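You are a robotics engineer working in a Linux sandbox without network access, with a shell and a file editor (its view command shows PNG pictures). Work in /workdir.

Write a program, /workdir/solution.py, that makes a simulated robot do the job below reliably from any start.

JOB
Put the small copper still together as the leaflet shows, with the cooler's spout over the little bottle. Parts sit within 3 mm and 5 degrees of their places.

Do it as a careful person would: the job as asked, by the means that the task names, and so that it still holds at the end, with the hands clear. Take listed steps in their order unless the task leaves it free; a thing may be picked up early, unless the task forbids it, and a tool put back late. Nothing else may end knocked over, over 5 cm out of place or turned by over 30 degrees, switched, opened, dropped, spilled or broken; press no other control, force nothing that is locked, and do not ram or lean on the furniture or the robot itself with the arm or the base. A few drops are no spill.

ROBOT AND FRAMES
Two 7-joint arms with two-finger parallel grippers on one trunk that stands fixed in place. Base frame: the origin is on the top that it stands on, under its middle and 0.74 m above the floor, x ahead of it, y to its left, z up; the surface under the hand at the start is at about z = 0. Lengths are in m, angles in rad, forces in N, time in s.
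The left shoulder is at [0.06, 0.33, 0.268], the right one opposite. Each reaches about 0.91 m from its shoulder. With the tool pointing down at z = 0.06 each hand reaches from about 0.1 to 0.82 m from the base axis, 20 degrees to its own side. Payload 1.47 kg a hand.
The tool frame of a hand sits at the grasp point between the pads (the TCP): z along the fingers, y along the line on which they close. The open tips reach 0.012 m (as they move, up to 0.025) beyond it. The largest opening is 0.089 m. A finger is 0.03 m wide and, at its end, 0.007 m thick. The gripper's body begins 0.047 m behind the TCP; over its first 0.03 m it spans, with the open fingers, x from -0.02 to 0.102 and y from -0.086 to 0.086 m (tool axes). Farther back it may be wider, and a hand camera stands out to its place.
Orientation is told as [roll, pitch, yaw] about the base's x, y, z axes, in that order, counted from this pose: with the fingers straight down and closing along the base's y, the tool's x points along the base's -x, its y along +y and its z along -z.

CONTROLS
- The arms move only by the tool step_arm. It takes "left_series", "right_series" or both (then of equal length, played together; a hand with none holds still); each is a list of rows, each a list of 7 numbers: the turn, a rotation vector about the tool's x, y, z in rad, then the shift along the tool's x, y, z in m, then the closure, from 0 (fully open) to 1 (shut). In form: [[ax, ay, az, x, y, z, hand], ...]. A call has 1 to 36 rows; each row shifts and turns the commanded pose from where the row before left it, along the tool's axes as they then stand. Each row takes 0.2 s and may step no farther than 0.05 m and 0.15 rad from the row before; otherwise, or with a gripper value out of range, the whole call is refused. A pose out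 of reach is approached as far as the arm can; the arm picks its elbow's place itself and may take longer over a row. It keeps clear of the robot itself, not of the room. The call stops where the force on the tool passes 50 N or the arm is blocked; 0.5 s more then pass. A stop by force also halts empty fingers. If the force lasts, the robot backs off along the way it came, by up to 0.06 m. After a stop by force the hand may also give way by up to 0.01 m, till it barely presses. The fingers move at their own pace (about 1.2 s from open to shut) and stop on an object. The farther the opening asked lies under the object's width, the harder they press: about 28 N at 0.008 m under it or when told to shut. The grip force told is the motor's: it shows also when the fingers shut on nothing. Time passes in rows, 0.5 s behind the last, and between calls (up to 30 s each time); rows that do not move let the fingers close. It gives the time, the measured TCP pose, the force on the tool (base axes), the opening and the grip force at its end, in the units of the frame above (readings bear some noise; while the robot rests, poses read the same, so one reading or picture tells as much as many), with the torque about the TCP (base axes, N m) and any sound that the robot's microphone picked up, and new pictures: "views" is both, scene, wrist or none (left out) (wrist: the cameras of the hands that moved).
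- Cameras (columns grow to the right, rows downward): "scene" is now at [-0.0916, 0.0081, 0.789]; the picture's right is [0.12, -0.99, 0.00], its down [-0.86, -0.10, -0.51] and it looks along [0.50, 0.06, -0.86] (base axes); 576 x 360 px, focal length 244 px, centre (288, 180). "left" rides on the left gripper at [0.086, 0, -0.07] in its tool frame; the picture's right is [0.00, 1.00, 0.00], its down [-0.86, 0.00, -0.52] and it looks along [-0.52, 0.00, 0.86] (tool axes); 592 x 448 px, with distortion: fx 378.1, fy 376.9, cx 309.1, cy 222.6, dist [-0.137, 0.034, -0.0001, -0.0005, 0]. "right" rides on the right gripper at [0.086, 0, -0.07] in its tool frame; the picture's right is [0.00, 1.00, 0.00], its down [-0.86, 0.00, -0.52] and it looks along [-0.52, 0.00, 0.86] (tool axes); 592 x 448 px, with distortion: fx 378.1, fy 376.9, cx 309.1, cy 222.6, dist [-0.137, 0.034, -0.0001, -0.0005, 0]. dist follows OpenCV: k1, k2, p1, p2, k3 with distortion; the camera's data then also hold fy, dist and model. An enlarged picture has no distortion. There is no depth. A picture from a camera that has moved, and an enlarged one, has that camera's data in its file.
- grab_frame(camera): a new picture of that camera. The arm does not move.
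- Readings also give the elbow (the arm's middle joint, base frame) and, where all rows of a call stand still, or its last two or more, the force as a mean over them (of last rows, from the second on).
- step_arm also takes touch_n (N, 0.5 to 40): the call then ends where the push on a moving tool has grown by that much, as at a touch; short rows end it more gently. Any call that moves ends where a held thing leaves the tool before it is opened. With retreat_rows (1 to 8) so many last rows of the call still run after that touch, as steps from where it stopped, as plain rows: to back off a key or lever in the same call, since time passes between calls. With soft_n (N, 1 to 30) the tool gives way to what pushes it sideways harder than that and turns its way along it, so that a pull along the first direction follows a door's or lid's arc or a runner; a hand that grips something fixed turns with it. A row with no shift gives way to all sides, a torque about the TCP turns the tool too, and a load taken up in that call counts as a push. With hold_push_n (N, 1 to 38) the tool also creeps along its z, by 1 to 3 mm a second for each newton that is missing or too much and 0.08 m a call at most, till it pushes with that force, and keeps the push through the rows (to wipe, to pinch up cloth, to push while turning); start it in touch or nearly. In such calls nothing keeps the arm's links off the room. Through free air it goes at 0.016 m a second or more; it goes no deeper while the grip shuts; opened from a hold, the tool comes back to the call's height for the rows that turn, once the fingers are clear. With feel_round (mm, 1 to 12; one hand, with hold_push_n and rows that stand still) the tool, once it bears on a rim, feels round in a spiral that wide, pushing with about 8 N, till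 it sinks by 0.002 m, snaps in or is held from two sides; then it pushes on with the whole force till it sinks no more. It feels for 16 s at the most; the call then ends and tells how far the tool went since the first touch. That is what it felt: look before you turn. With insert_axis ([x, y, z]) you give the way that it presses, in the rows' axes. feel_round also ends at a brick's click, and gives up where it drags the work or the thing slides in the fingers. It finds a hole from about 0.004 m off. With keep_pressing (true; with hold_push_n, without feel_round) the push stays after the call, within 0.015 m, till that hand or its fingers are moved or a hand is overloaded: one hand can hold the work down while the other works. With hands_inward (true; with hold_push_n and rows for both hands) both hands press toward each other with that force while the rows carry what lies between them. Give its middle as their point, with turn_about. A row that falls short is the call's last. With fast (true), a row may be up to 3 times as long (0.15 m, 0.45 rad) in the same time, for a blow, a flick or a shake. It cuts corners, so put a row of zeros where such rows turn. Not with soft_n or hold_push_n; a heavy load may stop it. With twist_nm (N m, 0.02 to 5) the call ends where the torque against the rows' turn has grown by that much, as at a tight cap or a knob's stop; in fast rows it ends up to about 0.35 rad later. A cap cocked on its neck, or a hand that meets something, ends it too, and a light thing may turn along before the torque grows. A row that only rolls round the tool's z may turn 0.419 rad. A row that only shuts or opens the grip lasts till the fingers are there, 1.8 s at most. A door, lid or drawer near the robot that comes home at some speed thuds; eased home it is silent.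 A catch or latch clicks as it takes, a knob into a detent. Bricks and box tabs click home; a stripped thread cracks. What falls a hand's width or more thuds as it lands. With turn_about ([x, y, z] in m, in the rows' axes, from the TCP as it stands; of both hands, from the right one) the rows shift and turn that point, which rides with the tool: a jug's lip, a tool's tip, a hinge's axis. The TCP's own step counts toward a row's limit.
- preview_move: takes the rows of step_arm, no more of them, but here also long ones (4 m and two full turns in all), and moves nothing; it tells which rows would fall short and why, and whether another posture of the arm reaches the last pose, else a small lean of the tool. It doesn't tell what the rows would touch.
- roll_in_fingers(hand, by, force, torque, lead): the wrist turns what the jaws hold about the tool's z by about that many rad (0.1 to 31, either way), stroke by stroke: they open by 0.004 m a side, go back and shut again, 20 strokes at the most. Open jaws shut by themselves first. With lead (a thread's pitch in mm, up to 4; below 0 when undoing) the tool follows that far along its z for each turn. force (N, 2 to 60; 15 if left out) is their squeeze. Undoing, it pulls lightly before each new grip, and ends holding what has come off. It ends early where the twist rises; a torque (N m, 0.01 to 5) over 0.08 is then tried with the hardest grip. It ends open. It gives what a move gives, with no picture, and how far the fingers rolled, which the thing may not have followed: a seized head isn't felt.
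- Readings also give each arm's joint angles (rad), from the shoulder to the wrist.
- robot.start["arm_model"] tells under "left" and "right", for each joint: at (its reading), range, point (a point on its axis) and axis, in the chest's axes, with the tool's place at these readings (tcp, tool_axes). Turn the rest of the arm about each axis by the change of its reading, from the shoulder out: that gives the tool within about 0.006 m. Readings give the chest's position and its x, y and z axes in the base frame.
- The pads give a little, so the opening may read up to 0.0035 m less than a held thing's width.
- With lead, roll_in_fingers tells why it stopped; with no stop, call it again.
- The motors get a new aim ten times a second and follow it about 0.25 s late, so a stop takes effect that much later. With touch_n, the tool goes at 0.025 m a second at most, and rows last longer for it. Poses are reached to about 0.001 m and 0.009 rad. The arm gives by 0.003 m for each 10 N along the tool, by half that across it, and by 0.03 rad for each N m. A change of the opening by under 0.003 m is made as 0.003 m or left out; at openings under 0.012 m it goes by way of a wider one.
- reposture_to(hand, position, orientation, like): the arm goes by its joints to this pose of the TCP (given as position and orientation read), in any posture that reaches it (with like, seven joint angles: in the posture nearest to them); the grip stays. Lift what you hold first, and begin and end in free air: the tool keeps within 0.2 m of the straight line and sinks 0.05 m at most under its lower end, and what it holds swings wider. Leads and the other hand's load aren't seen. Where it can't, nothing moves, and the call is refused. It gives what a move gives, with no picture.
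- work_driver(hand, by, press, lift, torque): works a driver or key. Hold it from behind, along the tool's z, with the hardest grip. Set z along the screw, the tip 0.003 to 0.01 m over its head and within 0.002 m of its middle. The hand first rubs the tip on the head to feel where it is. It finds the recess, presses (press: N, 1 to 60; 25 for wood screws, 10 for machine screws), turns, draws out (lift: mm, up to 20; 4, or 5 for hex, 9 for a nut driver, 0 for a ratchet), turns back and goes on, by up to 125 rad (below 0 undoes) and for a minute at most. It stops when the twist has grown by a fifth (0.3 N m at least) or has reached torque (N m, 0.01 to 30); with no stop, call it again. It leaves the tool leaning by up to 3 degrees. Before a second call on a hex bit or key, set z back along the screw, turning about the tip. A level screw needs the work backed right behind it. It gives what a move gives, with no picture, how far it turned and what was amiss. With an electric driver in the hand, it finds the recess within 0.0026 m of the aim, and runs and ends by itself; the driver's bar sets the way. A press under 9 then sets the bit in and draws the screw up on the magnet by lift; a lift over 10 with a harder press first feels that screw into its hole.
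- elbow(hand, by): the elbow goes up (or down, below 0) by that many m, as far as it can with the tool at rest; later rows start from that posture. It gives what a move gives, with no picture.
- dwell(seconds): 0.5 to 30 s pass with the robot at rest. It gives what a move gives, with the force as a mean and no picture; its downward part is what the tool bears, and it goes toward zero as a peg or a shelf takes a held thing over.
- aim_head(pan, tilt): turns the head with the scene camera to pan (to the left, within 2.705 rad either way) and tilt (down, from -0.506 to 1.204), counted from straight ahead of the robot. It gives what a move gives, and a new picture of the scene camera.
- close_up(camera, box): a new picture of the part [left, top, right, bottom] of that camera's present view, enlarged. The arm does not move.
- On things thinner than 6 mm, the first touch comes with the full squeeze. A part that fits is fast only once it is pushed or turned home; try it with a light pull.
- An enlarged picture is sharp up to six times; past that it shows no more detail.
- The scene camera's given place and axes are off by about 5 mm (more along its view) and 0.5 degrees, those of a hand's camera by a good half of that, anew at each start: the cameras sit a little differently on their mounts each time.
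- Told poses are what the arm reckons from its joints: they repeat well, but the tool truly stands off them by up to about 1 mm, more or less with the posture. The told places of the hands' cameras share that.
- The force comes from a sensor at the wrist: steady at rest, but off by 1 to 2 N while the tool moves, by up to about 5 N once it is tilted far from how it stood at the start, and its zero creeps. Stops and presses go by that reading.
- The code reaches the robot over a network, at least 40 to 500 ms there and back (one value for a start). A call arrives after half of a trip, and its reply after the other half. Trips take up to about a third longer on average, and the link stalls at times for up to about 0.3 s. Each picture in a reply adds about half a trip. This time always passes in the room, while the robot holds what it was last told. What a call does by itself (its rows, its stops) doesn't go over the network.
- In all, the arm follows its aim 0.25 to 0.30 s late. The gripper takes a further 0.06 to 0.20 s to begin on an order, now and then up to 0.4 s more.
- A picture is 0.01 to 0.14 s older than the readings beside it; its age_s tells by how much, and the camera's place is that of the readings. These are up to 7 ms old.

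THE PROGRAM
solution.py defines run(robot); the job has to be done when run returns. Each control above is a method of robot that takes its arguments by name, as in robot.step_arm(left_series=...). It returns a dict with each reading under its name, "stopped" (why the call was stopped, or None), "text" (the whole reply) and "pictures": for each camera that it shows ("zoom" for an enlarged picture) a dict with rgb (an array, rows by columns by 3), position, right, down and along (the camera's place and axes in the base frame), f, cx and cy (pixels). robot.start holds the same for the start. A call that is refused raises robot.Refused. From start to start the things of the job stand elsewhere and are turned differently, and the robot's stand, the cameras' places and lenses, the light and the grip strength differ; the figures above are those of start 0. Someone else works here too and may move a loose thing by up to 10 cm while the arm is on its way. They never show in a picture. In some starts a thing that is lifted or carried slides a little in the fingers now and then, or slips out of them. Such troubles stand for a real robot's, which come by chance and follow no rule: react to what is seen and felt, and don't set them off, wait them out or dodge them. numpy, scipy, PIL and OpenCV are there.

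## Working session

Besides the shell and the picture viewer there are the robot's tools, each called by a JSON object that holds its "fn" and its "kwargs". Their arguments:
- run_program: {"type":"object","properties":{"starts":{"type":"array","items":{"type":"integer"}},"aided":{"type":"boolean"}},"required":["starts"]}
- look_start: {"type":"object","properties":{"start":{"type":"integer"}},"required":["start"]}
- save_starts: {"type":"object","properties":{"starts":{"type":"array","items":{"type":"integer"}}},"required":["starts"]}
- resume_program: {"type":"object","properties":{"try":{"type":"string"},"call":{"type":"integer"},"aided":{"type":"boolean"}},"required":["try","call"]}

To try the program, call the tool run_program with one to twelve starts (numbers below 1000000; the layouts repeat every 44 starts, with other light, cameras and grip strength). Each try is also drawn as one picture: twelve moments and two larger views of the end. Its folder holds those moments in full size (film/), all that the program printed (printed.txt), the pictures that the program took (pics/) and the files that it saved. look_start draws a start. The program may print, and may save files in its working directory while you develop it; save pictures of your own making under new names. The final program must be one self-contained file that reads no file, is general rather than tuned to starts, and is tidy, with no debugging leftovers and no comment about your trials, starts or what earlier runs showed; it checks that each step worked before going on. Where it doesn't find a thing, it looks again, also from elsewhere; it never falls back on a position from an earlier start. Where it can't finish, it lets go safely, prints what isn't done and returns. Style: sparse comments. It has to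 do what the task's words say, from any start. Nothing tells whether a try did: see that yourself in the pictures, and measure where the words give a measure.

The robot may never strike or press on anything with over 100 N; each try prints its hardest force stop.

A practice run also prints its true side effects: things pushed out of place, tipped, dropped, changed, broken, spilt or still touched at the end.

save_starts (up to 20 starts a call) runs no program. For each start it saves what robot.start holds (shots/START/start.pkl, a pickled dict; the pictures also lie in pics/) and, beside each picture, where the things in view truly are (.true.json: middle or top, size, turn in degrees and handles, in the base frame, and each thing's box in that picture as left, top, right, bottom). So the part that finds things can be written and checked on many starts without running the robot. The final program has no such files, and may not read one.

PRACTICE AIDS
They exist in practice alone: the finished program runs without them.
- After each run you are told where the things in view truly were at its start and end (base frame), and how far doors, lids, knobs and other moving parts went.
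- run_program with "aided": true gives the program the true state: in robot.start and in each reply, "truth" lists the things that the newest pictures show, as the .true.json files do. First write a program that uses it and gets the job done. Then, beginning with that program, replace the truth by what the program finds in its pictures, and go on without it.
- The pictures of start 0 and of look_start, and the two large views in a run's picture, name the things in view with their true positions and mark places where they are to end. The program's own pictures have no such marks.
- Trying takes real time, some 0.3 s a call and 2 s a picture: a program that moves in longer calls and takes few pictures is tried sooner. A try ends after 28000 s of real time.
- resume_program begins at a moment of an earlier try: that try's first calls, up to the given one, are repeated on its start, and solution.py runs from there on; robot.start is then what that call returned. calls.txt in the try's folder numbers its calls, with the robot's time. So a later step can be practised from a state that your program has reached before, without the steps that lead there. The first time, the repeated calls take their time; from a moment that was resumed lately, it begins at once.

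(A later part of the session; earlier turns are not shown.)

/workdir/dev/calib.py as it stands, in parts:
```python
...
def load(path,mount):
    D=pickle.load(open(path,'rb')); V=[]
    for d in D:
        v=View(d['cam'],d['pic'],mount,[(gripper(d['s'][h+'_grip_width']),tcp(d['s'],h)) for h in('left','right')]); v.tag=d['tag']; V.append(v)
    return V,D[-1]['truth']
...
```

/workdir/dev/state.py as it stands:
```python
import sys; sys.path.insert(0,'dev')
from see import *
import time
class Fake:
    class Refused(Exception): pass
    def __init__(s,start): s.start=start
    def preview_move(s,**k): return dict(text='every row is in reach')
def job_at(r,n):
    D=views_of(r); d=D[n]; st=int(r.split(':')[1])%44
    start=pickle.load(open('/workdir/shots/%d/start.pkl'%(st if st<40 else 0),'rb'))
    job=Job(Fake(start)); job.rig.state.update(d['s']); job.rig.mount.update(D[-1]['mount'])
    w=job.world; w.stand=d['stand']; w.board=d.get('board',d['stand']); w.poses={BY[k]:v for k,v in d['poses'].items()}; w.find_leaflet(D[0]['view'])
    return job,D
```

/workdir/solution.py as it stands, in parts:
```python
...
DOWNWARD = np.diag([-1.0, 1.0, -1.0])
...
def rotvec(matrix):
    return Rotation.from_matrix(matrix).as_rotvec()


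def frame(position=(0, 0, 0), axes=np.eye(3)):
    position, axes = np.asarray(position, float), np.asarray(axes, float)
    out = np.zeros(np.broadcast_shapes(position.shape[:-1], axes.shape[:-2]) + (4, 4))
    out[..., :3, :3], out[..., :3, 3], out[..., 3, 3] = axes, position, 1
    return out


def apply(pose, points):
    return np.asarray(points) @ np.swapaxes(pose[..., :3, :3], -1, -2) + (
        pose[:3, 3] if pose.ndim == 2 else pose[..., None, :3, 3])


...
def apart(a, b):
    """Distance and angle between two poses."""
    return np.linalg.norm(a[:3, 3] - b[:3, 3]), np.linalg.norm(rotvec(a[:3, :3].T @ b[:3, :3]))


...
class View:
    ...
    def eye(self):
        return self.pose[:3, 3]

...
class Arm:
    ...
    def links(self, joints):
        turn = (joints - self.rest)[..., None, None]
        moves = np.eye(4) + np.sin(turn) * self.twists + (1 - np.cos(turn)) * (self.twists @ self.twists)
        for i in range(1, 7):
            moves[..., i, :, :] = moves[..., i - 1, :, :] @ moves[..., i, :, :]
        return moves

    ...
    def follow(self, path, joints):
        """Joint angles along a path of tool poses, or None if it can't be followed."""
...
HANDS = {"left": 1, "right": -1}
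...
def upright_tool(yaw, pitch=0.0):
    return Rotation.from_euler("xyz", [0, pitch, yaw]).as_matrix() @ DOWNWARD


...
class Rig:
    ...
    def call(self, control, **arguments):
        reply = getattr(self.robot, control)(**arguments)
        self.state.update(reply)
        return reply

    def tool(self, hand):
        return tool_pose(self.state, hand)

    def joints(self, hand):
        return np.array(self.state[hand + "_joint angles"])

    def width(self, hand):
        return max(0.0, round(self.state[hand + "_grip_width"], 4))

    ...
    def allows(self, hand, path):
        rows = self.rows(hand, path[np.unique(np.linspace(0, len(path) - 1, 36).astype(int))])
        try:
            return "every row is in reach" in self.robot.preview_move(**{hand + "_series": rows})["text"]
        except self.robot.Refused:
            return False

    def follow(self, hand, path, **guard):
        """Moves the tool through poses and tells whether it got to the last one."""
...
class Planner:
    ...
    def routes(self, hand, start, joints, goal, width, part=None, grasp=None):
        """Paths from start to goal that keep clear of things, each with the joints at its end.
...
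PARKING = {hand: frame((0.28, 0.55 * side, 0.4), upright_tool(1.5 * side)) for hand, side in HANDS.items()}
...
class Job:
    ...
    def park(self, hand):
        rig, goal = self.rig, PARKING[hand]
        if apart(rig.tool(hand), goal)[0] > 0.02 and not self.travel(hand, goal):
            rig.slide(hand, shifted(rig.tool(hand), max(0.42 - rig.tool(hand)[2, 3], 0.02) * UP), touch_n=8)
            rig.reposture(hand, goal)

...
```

```bash
cd /workdir; cat dev/build.sh; cp solution.py /tmp/solution_traced.py; cat src/*.py > solution.py; cat >> solution.py <<'E'

import pickle
def run(robot):
    job=Job(robot); rig=job.rig; rec=[]; R=np.random.default_rng(int(abs(robot.start['left_position'][0])*1e4))
    np.set_printoptions(precision=2,suppress=True)
    for h in HANDS: job.park(h)
    NOM={'left':[0.0,-0.6,0.4,2.0,0.3,1.7,2.1],'right':[0.0,-0.6,-0.4,2.0,-0.3,1.7,-2.1]}
    def reset(h):
        g=PARKING[h]; a=rig.joints(h); t=rig.state['t']
        try:
            r=rig.call("reposture_to", hand=h, position=g[:3, 3].tolist(), like=NOM[h], orientation=Rotation.from_matrix(g[:3, :3] @ DOWNWARD).as_euler("xyz").tolist())
            print('reset',h,a,'->',rig.joints(h),rig.state[h+'_elbow'],'%.1fs'%(rig.state['t']-t),r['stopped'])
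        except robot.Refused as e: print('refused',e)
    for h,side in HANDS.items():
        reset(h)
        for k in range(7):
            for leg in range(3):
                goal=PARKING[h] if leg==2 else frame((R.uniform(.2,.45),side*R.uniform(-.15,.35),R.uniform(.3,.36)),upright_tool(side*R.uniform(0,5.5),R.uniform(-.6,.6)))
                for path,_ in islice(job.planner.routes(h,rig.tool(h),rig.joints(h),goal,rig.width(h)),2):
                    if rig.allows(h,path):
                        a=rig.joints(h); s=rig.tool(h); ok=rig.follow(h,path); rec.append((h,a,s,path,rig.joints(h),ok)); break
                if leg==1 and k%3==0:
                    a=rig.joints(h); e=rig.state[h+'_elbow']; s=rig.tool(h); t=rig.state['t']; r=rig.call('elbow',hand=h,by=0.3)
                    print('elbow',a,e,'->',rig.joints(h),rig.state[h+'_elbow'],np.array(apart(s,rig.tool(h)))*1e3,'%.1fs'%(rig.state['t']-t))
            if k%2: reset(h)
    pickle.dump(rec,open('rec.pkl','wb'))
E
```

```text
#!/bin/bash
# build.sh: dev/sol.py only; build.sh trace: also solution.py with instrumentation; build.sh final: plain solution.py
cd /workdir; cat src/*.py > dev/sol.py
[ "$1" = trace ] && cat dev/sol.py dev/tracing.py > solution.py
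[ "$1" = final ] && cp dev/sol.py solution.py
true
```

{"fn": "run_program", "kwargs": {"starts": [2,18], "aided": true}}

```text
start 2: the program ran to its end; ended at 290 s after 99 calls; force stops 0; side effects: none; picture: runs/019_start2/film.png
truly, at the start (base frame, m): spirit burner middle [0.3, 0.281, 0.034], turned -62.0 degrees; fire drum middle [0.206, 0.387, 0.034], turned -160.0 degrees; copper boiler middle [0.463, 0.204, 0.048], turned 177.0 degrees; brass lavender column middle [0.255, 0.189, 0.038], turned 9.0 degrees; copper onion head middle [0.103, 0.008, 0.024], turned 86.0 degrees; little bottle middle [0.142, -0.208, 0.03], turned 72.0 degrees; copper cooler middle [0.263, -0.3, 0.06], turned -90.0 degrees; swan neck pipe middle [0.39, -0.235, 0.061], turned -90.0 degrees; still stand middle [0.305, 0.015, 0.072], turned -90.0 degrees; still board middle [0.315, 0.015, 0.032], turned -90.0 degrees; still leaflet middle [0.564, -0.267, 0.133], turned -90.0 degrees; egg timer dial middle [0.85, 0.238, 0.184], turned to 0.0 degrees (shut 0.0, open 300.0); fruit cabinet fifth third drawer middle [0.75, 0.364, -0.05], slid to 0.0 (shut 0.0, open 0.296)
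truly, at the end (base frame, m): spirit burner middle [0.3, 0.281, 0.034], turned -62.0 degrees; fire drum middle [0.206, 0.387, 0.034], turned -160.0 degrees; copper boiler middle [0.463, 0.204, 0.048], turned 177.0 degrees; brass lavender column middle [0.255, 0.189, 0.038], turned 9.0 degrees; copper onion head middle [0.103, 0.008, 0.024], turned 86.0 degrees; little bottle middle [0.142, -0.208, 0.03], turned 72.0 degrees; copper cooler middle [0.263, -0.3, 0.06], turned -90.0 degrees; swan neck pipe middle [0.39, -0.235, 0.061], turned -90.0 degrees
truly, parts that move: egg timer dial turns from 0 (shut) to 300 (open) degrees: 0 at the start, 0 to 0 on the way, 0 at the end; fruit cabinet fifth third drawer slides from 0 (shut) to 296 (open) mm: 0 at the start, 0 to 0 on the way, 0 at the end
reset left [-2.42  1.02  2.43  1.97 -0.65  1.97 -1.63] -> [-2.31 -1.02  0.72  1.96  0.65  1.98  3.05] [0.2411, 0.1839, 0.454] 6.3s None
elbow [-0.1  -1.29 -0.08  2.66  0.11  1.64 -0.93] [-0.2061, 0.307, 0.3991] -> [-0.1  -1.29 -0.08  2.66  0.11  1.64 -0.93] [-0.2061, 0.307, 0.3991] [0. 0.] 1.2s
reset left [ 0.78 -1.06 -0.71  1.96 -0.68  2.02 -1.57] -> [-2.3  -1.02  0.71  1.97  0.65  1.97  3.06] [0.2371, 0.1822, 0.4559] 6.2s None
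elbow [-1.6  -1.84  0.47  2.05  0.63  2.67 -1.79] [0.093, 0.0362, 0.235] -> [-1.6  -1.84  0.47  2.05  0.63  2.67 -1.79] [0.093, 0.0362, 0.235] [0. 2.] 1.2s
reset left [-1.72 -0.69  0.56  2.02  0.35  1.73 -2.85] -> [-2.29 -1.02  0.71  1.97  0.65  1.97  3.06] [0.2369, 0.1811, 0.456] 7.6s None
reset left [-0.6  -0.53 -0.12  2.03 -0.06  1.64 -2.36] -> [-2.3  -1.02  0.71  1.97  0.65  1.97  3.05] [0.2381, 0.1829, 0.4561] 7.1s None
elbow [ 0.3  -0.91 -0.21  2.48  0.23  1.52 -1.46] [-0.1271, 0.3987, 0.4889] -> [ 0.1  -0.88 -0.09  2.47  0.33  1.56 -1.58] [-0.1319, 0.3531, 0.495] [0.14 2.  ] 1.4s
reset right [ 0.17 -0.7  -0.58  2.01 -0.36  1.73 -2.  ] -> [-0.04 -0.63 -0.47  2.02 -0.27  1.69 -2.11] [-0.075, -0.3479, 0.533] 1.3s None
elbow [-0.07 -0.56  0.49  2.2   0.78  1.44  1.54] [-0.055, -0.2971, 0.5409] -> [ 0.12 -0.52  0.37  2.21  0.71  1.38  1.6 ] [-0.0439, -0.323, 0.5472] [0.36 2.  ] 1.4s
reset right [ 0.71 -1.   -0.72  1.96 -0.64  1.96 -1.64] -> [-0.04 -0.62 -0.47  2.02 -0.27  1.69 -2.11] [-0.074, -0.349, 0.5329] 2.0s None
elbow [ 0.17 -0.28  0.4   2.1   0.48  1.49 -2.08] [0.021, -0.316, 0.563] -> [ 0.17 -0.28  0.4   2.1   0.48  1.49 -2.08] [0.021, -0.316, 0.563] [0. 0.] 1.1s
reset right [-0.34 -0.56 -0.29  2.03 -0.15  1.65 -2.25] -> [-0.04 -0.63 -0.47  2.02 -0.27  1.69 -2.1 ] [-0.075, -0.3479, 0.533] 1.4s None
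reset right [-0.   -0.64 -0.49  2.02 -0.29  1.7  -2.08] -> [-0.04 -0.63 -0.48  2.02 -0.28  1.69 -2.1 ] [-0.0761, -0.349, 0.532] 1.2s None
elbow [-0.8  -1.36  0.67  2.39  0.76  2.02  0.66] [-0.1089, -0.108, 0.3711] -> [ 0.36 -0.82  0.2   2.48  0.23  1.48  1.44] [-0.1121, -0.3831, 0.505] [0.42 2.83] 2.1s

start 18: the program ran to its end; ended at 304 s after 102 calls; force stops 0; side effects: none; picture: runs/019_start18/film.png
truly, at the start (base frame, m): spirit burner middle [0.319, 0.37, 0.034], turned -96.0 degrees; copper boiler middle [0.437, 0.365, 0.054], turned 26.0 degrees; brass lavender column middle [0.228, 0.335, 0.038], turned 147.0 degrees; copper onion head middle [0.095, 0.105, 0.024], turned 86.0 degrees; little bottle middle [0.158, -0.101, 0.03], turned -67.0 degrees; copper cooler middle [0.263, -0.15, 0.06], turned -90.0 degrees; swan neck pipe middle [0.39, -0.085, 0.061], turned -90.0 degrees; still stand middle [0.305, 0.165, 0.072], turned -90.0 degrees; still board middle [0.315, 0.165, 0.032], turned -90.0 degrees; still leaflet middle [0.559, -0.125, 0.133], turned -90.0 degrees
truly, at the end (base frame, m): spirit burner middle [0.319, 0.37, 0.034], turned -96.0 degrees; fire drum middle [0.161, 0.42, 0.028], turned 110.0 degrees; copper boiler middle [0.437, 0.365, 0.054], turned 26.0 degrees; brass lavender column middle [0.228, 0.335, 0.038], turned 147.0 degrees; copper onion head middle [0.095, 0.105, 0.024], turned 86.0 degrees; little bottle middle [0.158, -0.101, 0.03], turned -67.0 degrees; copper cooler middle [0.263, -0.15, 0.06], turned -90.0 degrees; swan neck pipe middle [0.39, -0.085, 0.061], turned -90.0 degrees
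reset left [ 0.25 -0.73 -0.61  2.01 -0.4   1.75 -1.96] -> [-2.29 -1.01  0.71  1.97  0.65  1.97  3.06] [0.236, 0.1822, 0.4569] 6.6s None
elbow [-0.97 -0.54  1.62  1.66  0.59  1.42 -0.79] [0.017, 0.1749, 0.518] -> [-1.09 -0.29  1.92  1.68  0.31  1.32 -0.61] [0.0571, 0.2182, 0.5438] [0.85 0.  ] 1.4s
reset left [-1.53  1.55  2.76  1.83 -0.98  2.67 -0.96] -> [-2.3  -1.02  0.71  1.97  0.65  1.97  3.05] [0.2389, 0.182, 0.454] 5.5s None
elbow [-0.04 -0.59  0.92  1.99  0.38  1.61 -0.83] [-0.0739, 0.2839, 0.5299] -> [ 0.38 -0.39  0.67  2.01  0.17  1.54 -0.62] [-0.0201, 0.327, 0.5552] [0.14 2.  ] 1.5s
reset left [ 0.42 -0.82 -0.67  2.   -0.48  1.81 -1.85] -> [-2.29 -1.01  0.71  1.97  0.65  1.97  3.06] [0.236, 0.1821, 0.457] 6.5s None
reset left [-0.67 -0.53 -0.07  2.03 -0.04  1.64 -2.39] -> [-2.31 -1.02  0.71  1.97  0.66  1.98  3.05] [0.2401, 0.1829, 0.4541] 7.1s None
elbow [-1.57 -1.49  0.74  1.34  1.35  2.51 -1.23] [0.095, 0.041, 0.3308] -> [-1.37 -0.35  2.07  1.46  0.18  1.73 -0.51] [0.0801, 0.2001, 0.5352] [1.86 7.8 ] 2.3s
reset right [ 0.2  -0.71 -0.59  2.01 -0.38  1.74 -1.98] -> [-0.04 -0.63 -0.47  2.02 -0.27  1.69 -2.11] [-0.0751, -0.349, 0.5329] 1.3s None
elbow [-1.32 -1.04  1.31  1.46  0.69  1.91  1.67] [0.048, -0.079, 0.4267] -> [-1.68 -0.26  2.4   1.51 -0.09  1.67  2.28] [0.1069, -0.2231, 0.5421] [0.64 5.  ] 2.0s
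reset right [-1.83  1.42  2.59  1.89 -0.91  2.42 -1.19] -> [-0.04 -0.62 -0.48  2.02 -0.27  1.69 -2.11] [-0.0742, -0.349, 0.533] 4.5s None
elbow [ 0.99 -0.21 -0.22  2.09  0.17  1.07  2.25] [0.064, -0.344, 0.5651] -> [ 0.99 -0.21 -0.22  2.09  0.17  1.07  2.25] [0.064, -0.344, 0.5651] [0.1 0. ] 1.1s
reset right [ 1.4  -1.46 -0.51  1.87 -0.93  2.49 -1.13] -> [-0.04 -0.63 -0.47  2.02 -0.27  1.69 -2.11] [-0.0752, -0.349, 0.5329] 2.7s None
reset right [-0.17 -0.59 -0.4   2.03 -0.22  1.67 -2.17] -> [-0.04 -0.63 -0.47  2.02 -0.27  1.68 -2.11] [-0.0749, -0.3471, 0.5329] 1.2s None
elbow [-0.42 -1.23  0.61  2.54  0.41  1.43  0.49] [-0.1669, -0.196, 0.4069] -> [ 0.51 -0.91  0.1   2.55 -0.25  1.36  1.19] [-0.1159, -0.423, 0.4888] [0.2 3. ] 1.9s
```

```bash
cd /workdir; cp /tmp/solution_traced.py solution.py; cat > /tmp/q3.py <<'E'
import sys; sys.path.insert(0,'dev')
from state import *
np.set_printoptions(precision=2,suppress=True,linewidth=200)
def jac(a,j,pose):
    moves=a.links(j); tool=moves[6]@a.tool
    e=np.concatenate([pose[:3,3]-tool[:3,3],rotvec(pose[:3,:3]@tool[:3,:3].T)])
    axes=(moves[:,:3,:3]@a.axes[...,None])[...,0]; pts=(moves[:,:3,:3]@a.points[...,None])[...,0]+moves[:,:3,3]
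    return np.concatenate([np.cross(axes,tool[:3,3]-pts),axes],-1).T,e
def sim(a,j,path,W=np.ones(7),pull=0,target=None,lim=0):
    j=j.copy()
    for pose in path:
        for i in range(4):
            J,e=jac(a,j,pose); JW=J*W; P=JW.T@np.linalg.inv(J@JW.T+1e-5*np.eye(6))
            z=np.zeros(7)
            if i==0:
                if pull: z+=pull*(target-j)
                if lim: z+=lim*(np.maximum(a.limits[0]+0.5-j,0)-np.maximum(j-a.limits[1]+0.5,0))
            j+=P@(e-J@z)+z
    return j
recs=[]
for st in (2,18):
    start=pickle.load(open('shots/%d/start.pkl'%st,'rb')); arms={h:Arm(start,h) for h in HANDS}
    for h,a,s,path,b,ok in pickle.load(open('runs/019_start%d/rec.pkl'%st,'rb')): recs.append((arms[h],h,a,path,b,ok))
def el(a,j): return apply(a.links(j)[2],a.points[3])
if __name__=='__main__':
  for arm,h,a,path,b,ok in recs:
    m=sim(arm,a,path); t=arm.follow(path,a)
    print(h[0],len(path),ok,a,'->',b,'minnorm %.0f'%(np.linalg.norm(el(arm,m)-el(arm,b))*1e3),m[[0,2,6]],'mine %.0f'%(np.linalg.norm(el(arm,t[-1])-el(arm,b))*1e3 if t is not None else -1))
E
python3 /tmp/q3.py
```

```text
l 56 True [-2.31 -1.02  0.72  1.96  0.65  1.98  3.05] -> [ 0.44 -0.7   0.3   2.37  0.24  1.44 -1.5 ] minnorm 6 [ 0.47  0.28 -1.49] mine 33
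l 15 True [ 0.44 -0.7   0.3   2.37  0.24  1.44 -1.5 ] -> [-0.1  -1.29 -0.08  2.66  0.11  1.64 -0.93] minnorm 3 [-0.09 -0.08 -0.92] mine 103
l 13 True [-0.1  -1.29 -0.08  2.66  0.11  1.64 -0.93] -> [ 0.25 -0.73 -0.62  2.   -0.4   1.76 -1.95] minnorm 4 [ 0.26 -0.62 -1.95] mine 167
l 22 True [ 0.25 -0.73 -0.62  2.   -0.4   1.76 -1.95] -> [ 0.66  0.58  0.44  0.91 -0.27  2.01 -0.11] minnorm 3 [ 0.65  0.46 -0.1 ] mine 61
l 27 True [ 0.66  0.58  0.44  0.91 -0.27  2.01 -0.11] -> [ 0.26 -0.16  0.05  1.89 -0.28  1.59  2.13] minnorm 1 [0.27 0.04 2.14] mine 150
l 31 True [ 0.26 -0.16  0.05  1.89 -0.28  1.59  2.13] -> [ 0.78 -1.06 -0.71  1.96 -0.68  2.02 -1.57] minnorm 5 [ 0.77 -0.71 -1.6 ] mine 322
l 22 True [-2.3  -1.02  0.71  1.97  0.65  1.97  3.06] -> [-1.9  -1.9  -0.12  2.16  0.76  2.85  2.17] minnorm 22 [-1.82 -0.07  2.28] mine 243
l 14 True [-1.9  -1.9  -0.12  2.16  0.76  2.85  2.17] -> [-2.26 -1.98 -0.04  2.13  0.38  2.88  2.58] minnorm 1 [-2.26 -0.04  2.58] mine 8
l 44 True [-2.26 -1.98 -0.04  2.13  0.38  2.88  2.58] -> [-1.6  -1.84  0.47  2.05  0.63  2.67 -1.79] minnorm 319 [-0.6   0.79 -0.74] mine 446
l 16 True [-1.6  -1.84  0.47  2.05  0.63  2.67 -1.79] -> [-1.72 -0.69  0.56  2.02  0.35  1.73 -2.85] minnorm 1 [-1.71  0.56 -2.84] mine 99
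l 25 True [-2.29 -1.02  0.71  1.97  0.65  1.97  3.06] -> [-1.4  -1.22  0.97  2.01  0.72  1.91  1.5 ] minnorm 24 [-1.34  0.99  1.56] mine 257
l 28 True [-1.4  -1.22  0.97  2.01  0.72  1.91  1.5 ] -> [-0.43 -0.89  0.58  2.34  0.76  1.39 -1.01] minnorm 3 [-0.41  0.58 -1.01] mine 85
l 17 True [-0.43 -0.89  0.58  2.34  0.76  1.39 -1.01] -> [-0.46 -0.54 -0.22  2.03 -0.11  1.64 -2.3 ] minnorm 2 [-0.45 -0.22 -2.29] mine 73
l 23 True [-0.46 -0.54 -0.22  2.03 -0.11  1.64 -2.3 ] -> [-1.65 -0.78  1.92  0.97  0.89  2.14  0.4 ] minnorm 6 [-1.67  1.98  0.42] mine 37
l 23 True [-1.65 -0.78  1.92  0.97  0.89  2.14  0.4 ] -> [-0.24 -0.62  0.15  2.22  0.36  2.   -2.58] minnorm 3 [-0.23  0.15 -2.58] mine 394
l 13 True [-0.24 -0.62  0.15  2.22  0.36  2.   -2.58] -> [-0.6  -0.53 -0.12  2.03 -0.06  1.64 -2.36] minnorm 1 [-0.6  -0.12 -2.35] mine 87
l 52 True [-2.3  -1.02  0.71  1.97  0.65  1.97  3.05] -> [ 0.3  -0.91 -0.21  2.48  0.23  1.52 -1.46] minnorm 10 [ 0.34 -0.23 -1.43] mine 184
l 14 True [ 0.1  -0.88 -0.09  2.47  0.33  1.56 -1.58] -> [ 0.02 -0.65 -0.51  2.02 -0.29  1.7  -2.08] minnorm 2 [ 0.01 -0.5  -2.08] mine 153
r 20 True [-0.04 -0.63 -0.47  2.02 -0.27  1.69 -2.11] -> [ 0.14  0.21  0.66  1.5  -0.07  1.7   0.25] minnorm 5 [0.06 0.76 0.27] mine 16
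r 19 True [ 0.14  0.21  0.66  1.5  -0.07  1.7   0.25] -> [-0.07 -0.56  0.49  2.2   0.78  1.44  1.54] minnorm 5 [-0.04  0.48  1.55] mine 80
r 27 True [ 0.12 -0.52  0.37  2.21  0.71  1.38  1.6 ] -> [ 0.71 -0.99 -0.72  1.96 -0.63  1.96 -1.65] minnorm 3 [ 0.71 -0.71 -1.65] mine 39
r 18 True [ 0.71 -0.99 -0.72  1.96 -0.63  1.96 -1.65] -> [ 0.84 -0.41  0.04  2.19 -0.05  1.42 -0.7 ] minnorm 3 [ 0.85  0.02 -0.7 ] mine 17
r 10 True [ 0.84 -0.41  0.04  2.19 -0.05  1.42 -0.7 ] -> [ 0.81 -0.99 -0.34  2.4  -0.02  1.6  -1.2 ] minnorm 3 [ 0.8  -0.34 -1.2 ] mine 19
r 14 True [ 0.81 -0.99 -0.34  2.4  -0.02  1.6  -1.2 ] -> [ 0.71 -1.   -0.72  1.96 -0.64  1.96 -1.64] minnorm 1 [ 0.71 -0.71 -1.64] mine 88
r 23 True [-0.04 -0.62 -0.47  2.02 -0.27  1.69 -2.11] -> [ 0.46  0.07  0.67  1.78  0.23  1.28 -1.53] minnorm 2 [ 0.41  0.72 -1.53] mine 5
r 12 True [ 0.46  0.07  0.67  1.78  0.23  1.28 -1.53] -> [ 0.34 -0.33  0.59  2.09  0.66  1.02 -1.04] minnorm 4 [ 0.38  0.57 -1.03] mine 35
r 22 True [ 0.34 -0.33  0.59  2.09  0.66  1.02 -1.04] -> [ 0.14 -0.7  -0.56  2.02 -0.35  1.73 -2.01] minnorm 5 [ 0.13 -0.56 -2.02] mine 16
r 21 True [ 0.14 -0.7  -0.56  2.02 -0.35  1.73 -2.01] -> [0.35 0.45 0.42 1.13 0.1  1.8  0.95] minnorm 4 [0.31 0.48 0.96] mine 16
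r 26 True [0.35 0.45 0.42 1.13 0.1  1.8  0.95] -> [ 0.17 -0.28  0.4   2.1   0.48  1.49 -2.08] minnorm 3 [ 0.13  0.43 -2.08] mine 37
r 19 True [ 0.17 -0.28  0.4   2.1   0.48  1.49 -2.08] -> [-0.34 -0.56 -0.29  2.03 -0.15  1.65 -2.25] minnorm 6 [-0.31 -0.32 -2.23] mine 43
r 13 True [-0.04 -0.63 -0.47  2.02 -0.27  1.69 -2.1 ] -> [ 0.2  -1.13  0.41  2.56 -0.18  1.52 -1.84] minnorm 1 [ 0.19  0.41 -1.85] mine 42
r 26 True [ 0.2  -1.13  0.41  2.56 -0.18  1.52 -1.84] -> [-0.74 -1.05  0.69  2.2   0.61  1.81  0.21] minnorm 2 [-0.75  0.7   0.21] mine 215
r 21 True [-0.74 -1.05  0.69  2.2   0.61  1.81  0.21] -> [-0.25 -0.57 -0.35  2.02 -0.19  1.67 -2.2 ] minnorm 2 [-0.27 -0.34 -2.21] mine 74
r 16 True [-0.25 -0.57 -0.35  2.02 -0.19  1.67 -2.2 ] -> [ 0.22 -0.46  0.24  2.15  0.05  1.37 -2.37] minnorm 2 [ 0.24  0.22 -2.37] mine 24
r 26 True [ 0.22 -0.46  0.24  2.15  0.05  1.37 -2.37] -> [-0.15 -0.16  0.69  1.81  0.17  1.59  0.45] minnorm 1 [-0.17  0.71  0.44] mine 25
r 18 True [-0.15 -0.16  0.69  1.81  0.17  1.59  0.45] -> [-0.   -0.64 -0.49  2.02 -0.29  1.7  -2.08] minnorm 3 [-0.01 -0.49 -2.09] mine 38
r 13 True [-0.04 -0.63 -0.48  2.02 -0.28  1.69 -2.1 ] -> [ 0.26 -1.19  0.25  2.64 -0.22  1.44 -2.05] minnorm 1 [ 0.25  0.25 -2.04] mine 25
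r 31 True [ 0.26 -1.19  0.25  2.64 -0.22  1.44 -2.05] -> [-0.8  -1.36  0.67  2.39  0.76  2.02  0.66] minnorm 2 [-0.81  0.67  0.66] mine 279
r 25 True [ 0.36 -0.82  0.2   2.48  0.23  1.48  1.44] -> [ 1.11 -1.29 -0.64  1.91 -0.83  2.26 -1.34] minnorm 2 [ 1.11 -0.64 -1.35] mine 116
l 50 True [-2.29 -1.01  0.71  1.97  0.65  1.97  3.06] -> [-0.97 -0.54  1.62  1.66  0.59  1.42 -0.79] minnorm 33 [-0.99  1.74 -0.71] mine 153
l 23 True [-1.09 -0.29  1.92  1.68  0.31  1.32 -0.61] -> [-1.73  1.47  2.64  1.87 -0.93  2.51 -1.11] minnorm 33 [-1.62  2.71 -1.03] mine 396
l 14 True [-1.73  1.47  2.64  1.87 -0.93  2.51 -1.11] -> [-0.97  1.38  2.26  1.77 -0.68  2.14 -1.34] minnorm 3 [-0.97  2.26 -1.33] mine 251
l 24 True [-0.97  1.38  2.26  1.77 -0.68  2.14 -1.34] -> [-1.63  0.66  2.38  2.22 -0.09  1.92  0.67] minnorm 1 [-1.64  2.39  0.66] mine 12
l 16 True [-1.63  0.66  2.38  2.22 -0.09  1.92  0.67] -> [-1.53  1.55  2.76  1.83 -0.98  2.67 -0.96] minnorm 45 [-1.36  2.87 -0.8 ] mine 167
l 51 True [-2.3  -1.02  0.71  1.97  0.65  1.97  3.05] -> [-0.18 -0.47  0.67  2.13 -0.04  1.57 -1.1 ] minnorm 2 [-0.16  0.66 -1.1 ] mine 35
l 12 True [-0.18 -0.47  0.67  2.13 -0.04  1.57 -1.1 ] -> [-0.09 -0.57  0.73  2.27  0.58  1.04 -0.6 ] minnorm 3 [-0.1   0.74 -0.6 ] mine 5
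l 20 True [-0.09 -0.57  0.73  2.27  0.58  1.04 -0.6 ] -> [-0.07 -0.62 -0.46  2.02 -0.26  1.69 -2.12] minnorm 2 [-0.06 -0.46 -2.12] mine 50
l 14 True [-0.07 -0.62 -0.46  2.02 -0.26  1.69 -2.12] -> [-0.32 -0.73  0.58  2.27  0.15  1.93 -0.51] minnorm 2 [-0.31  0.58 -0.52] mine 37
l 13 True [-0.32 -0.73  0.58  2.27  0.15  1.93 -0.51] -> [-0.04 -0.59  0.92  1.99  0.38  1.61 -0.83] minnorm 1 [-0.03  0.92 -0.83] mine 17
l 20 True [ 0.38 -0.39  0.67  2.01  0.17  1.54 -0.62] -> [ 0.42 -0.82 -0.67  2.   -0.48  1.81 -1.85] minnorm 6 [ 0.39 -0.66 -1.86] mine 110
l 42 True [-2.29 -1.01  0.71  1.97  0.65  1.97  3.06] -> [-0.51 -1.53  0.04  2.86  0.41  1.38 -0.7 ] minnorm 10 [-0.47  0.03 -0.68] mine 72
l 18 True [-0.51 -1.53  0.04  2.86  0.41  1.38 -0.7 ] -> [-0.67 -0.75  1.27  1.97  1.    1.02 -0.61] minnorm 4 [-0.66  1.27 -0.61] mine 91
l 23 True [-0.67 -0.75  1.27  1.97  1.    1.02 -0.61] -> [-0.42 -0.55 -0.25  2.04 -0.13  1.65 -2.28] minnorm 3 [-0.4  -0.25 -2.27] mine 11
l 23 True [-0.42 -0.55 -0.25  2.04 -0.13  1.65 -2.28] -> [-0.96 -1.14  1.1   1.73  0.7   1.69  0.93] minnorm 40 [-1.06  1.02  0.84] mine 20
l 12 True [-0.96 -1.14  1.1   1.73  0.7   1.69  0.93] -> [-1.3  -0.7   0.97  1.91  0.59  1.69  0.68] minnorm 1 [-1.3   0.97  0.68] mine 67
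l 26 True [-1.3  -0.7   0.97  1.91  0.59  1.69  0.68] -> [-0.67 -0.53 -0.07  2.03 -0.04  1.64 -2.39] minnorm 3 [-0.7  -0.06 -2.39] mine 3
l 36 True [-2.31 -1.02  0.71  1.97  0.66  1.98  3.05] -> [-1.7  -1.94  0.32  2.38  0.99  2.26 -0.4 ] minnorm 329 [-0.61  0.62  0.31] mine 458
l 19 True [-1.7  -1.94  0.32  2.38  0.99  2.26 -0.4 ] -> [-1.57 -1.49  0.74  1.34  1.35  2.51 -1.23] minnorm 16 [-1.52  0.81 -1.21] mine 143
l 21 True [-1.37 -0.35  2.07  1.46  0.18  1.73 -0.51] -> [-1.72  1.48  2.65  1.86 -0.94  2.52 -1.1 ] minnorm 15 [-1.67  2.68 -1.07] mine 400
r 24 True [-0.04 -0.63 -0.47  2.02 -0.27  1.69 -2.11] -> [-0.69 -1.1   0.8   2.24  0.51  1.59  0.79] minnorm 2 [-0.69  0.8   0.8 ] mine 164
r 10 True [-0.69 -1.1   0.8   2.24  0.51  1.59  0.79] -> [-1.32 -1.04  1.31  1.46  0.69  1.91  1.67] minnorm 2 [-1.31  1.32  1.68] mine 98
r 29 True [-1.68 -0.26  2.4   1.51 -0.09  1.67  2.28] -> [-1.56  1.54  2.74  1.83 -0.98  2.65 -0.99] minnorm 30 [-1.45  2.81 -0.89] mine 58
r 14 True [-1.56  1.54  2.74  1.83 -0.98  2.65 -0.99] -> [-1.74  1.06  2.67  2.36 -0.46  1.7   0.55] minnorm 2 [-1.74  2.68  0.55] mine 7
r 10 True [-1.74  1.06  2.67  2.36 -0.46  1.7   0.55] -> [-1.36  0.81  2.12  2.1  -0.67  1.41  0.01] minnorm 2 [-1.37  2.12  0.  ] mine 9
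r 17 True [-1.36  0.81  2.12  2.1  -0.67  1.41  0.01] -> [-1.83  1.42  2.59  1.89 -0.91  2.42 -1.19] minnorm 2 [-1.83  2.59 -1.19] mine 105
r 22 True [-0.04 -0.62 -0.48  2.02 -0.27  1.69 -2.11] -> [ 0.61  0.64  1.04  1.07 -0.73  2.22 -0.36] minnorm 4 [ 0.6   1.09 -0.34] mine 38
r 30 True [ 0.61  0.64  1.04  1.07 -0.73  2.22 -0.36] -> [-0.09 -0.91  0.72  2.39  0.04  1.68  1.86] minnorm 4 [-0.11  0.72  1.84] mine 171
r 29 True [-0.09 -0.91  0.72  2.39  0.04  1.68  1.86] -> [ 0.93 -1.16 -0.69  1.94 -0.75  2.11 -1.48] minnorm 3 [ 0.93 -0.69 -1.48] mine 100
r 14 True [ 0.93 -1.16 -0.69  1.94 -0.75  2.11 -1.48] -> [ 1.13 -0.33 -0.75  2.03 -0.42  1.65 -0.58] minnorm 1 [ 1.14 -0.76 -0.58] mine 51
r 25 True [ 1.13 -0.33 -0.75  2.03 -0.42  1.65 -0.58] -> [ 0.99 -0.21 -0.22  2.09  0.17  1.07  2.25] minnorm 1 [ 1.01 -0.23  2.25] mine 18
r 29 True [ 0.99 -0.21 -0.22  2.09  0.17  1.07  2.25] -> [ 1.4  -1.46 -0.51  1.87 -0.93  2.49 -1.13] minnorm 5 [ 1.38 -0.52 -1.14] mine 245
r 23 True [-0.04 -0.63 -0.47  2.02 -0.27  1.69 -2.11] -> [ 0.79 -0.27  0.37  2.    0.07  1.29 -2.83] minnorm 2 [ 0.77  0.38 -2.84] mine 6
r 23 True [ 0.79 -0.27  0.37  2.    0.07  1.29 -2.83] -> [-0.03 -0.63 -0.48  2.02 -0.28  1.69 -2.1 ] minnorm 2 [-0.02 -0.48 -2.1 ] mine 11
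r 23 True [-0.03 -0.63 -0.48  2.02 -0.28  1.69 -2.1 ] -> [-0.58 -1.4   0.81  2.19  0.87  2.    0.83] minnorm 36 [-0.68  0.77  0.76] mine 200
r 10 True [-0.58 -1.4   0.81  2.19  0.87  2.    0.83] -> [-0.86 -1.12  0.87  2.13  0.78  1.83  1.14] minnorm 42 [-0.97  0.86  1.05] mine 167
r 27 True [-0.86 -1.12  0.87  2.13  0.78  1.83  1.14] -> [-0.17 -0.59 -0.4   2.03 -0.22  1.67 -2.17] minnorm 3 [-0.15 -0.41 -2.16] mine 71
r 22 True [-0.04 -0.63 -0.47  2.02 -0.27  1.68 -2.11] -> [ 0.2  -0.04  1.05  1.77 -0.09  1.41 -1.36] minnorm 1 [ 0.14  1.11 -1.36] mine 6
r 29 True [ 0.2  -0.04  1.05  1.77 -0.09  1.41 -1.36] -> [-0.42 -1.23  0.61  2.54  0.41  1.43  0.49] minnorm 3 [-0.42  0.61  0.49] mine 220
r 22 True [ 0.51 -0.91  0.1   2.55 -0.25  1.36  1.19] -> [ 1.11 -1.29 -0.64  1.92 -0.83  2.26 -1.34] minnorm 1 [ 1.11 -0.64 -1.34] mine 170
```

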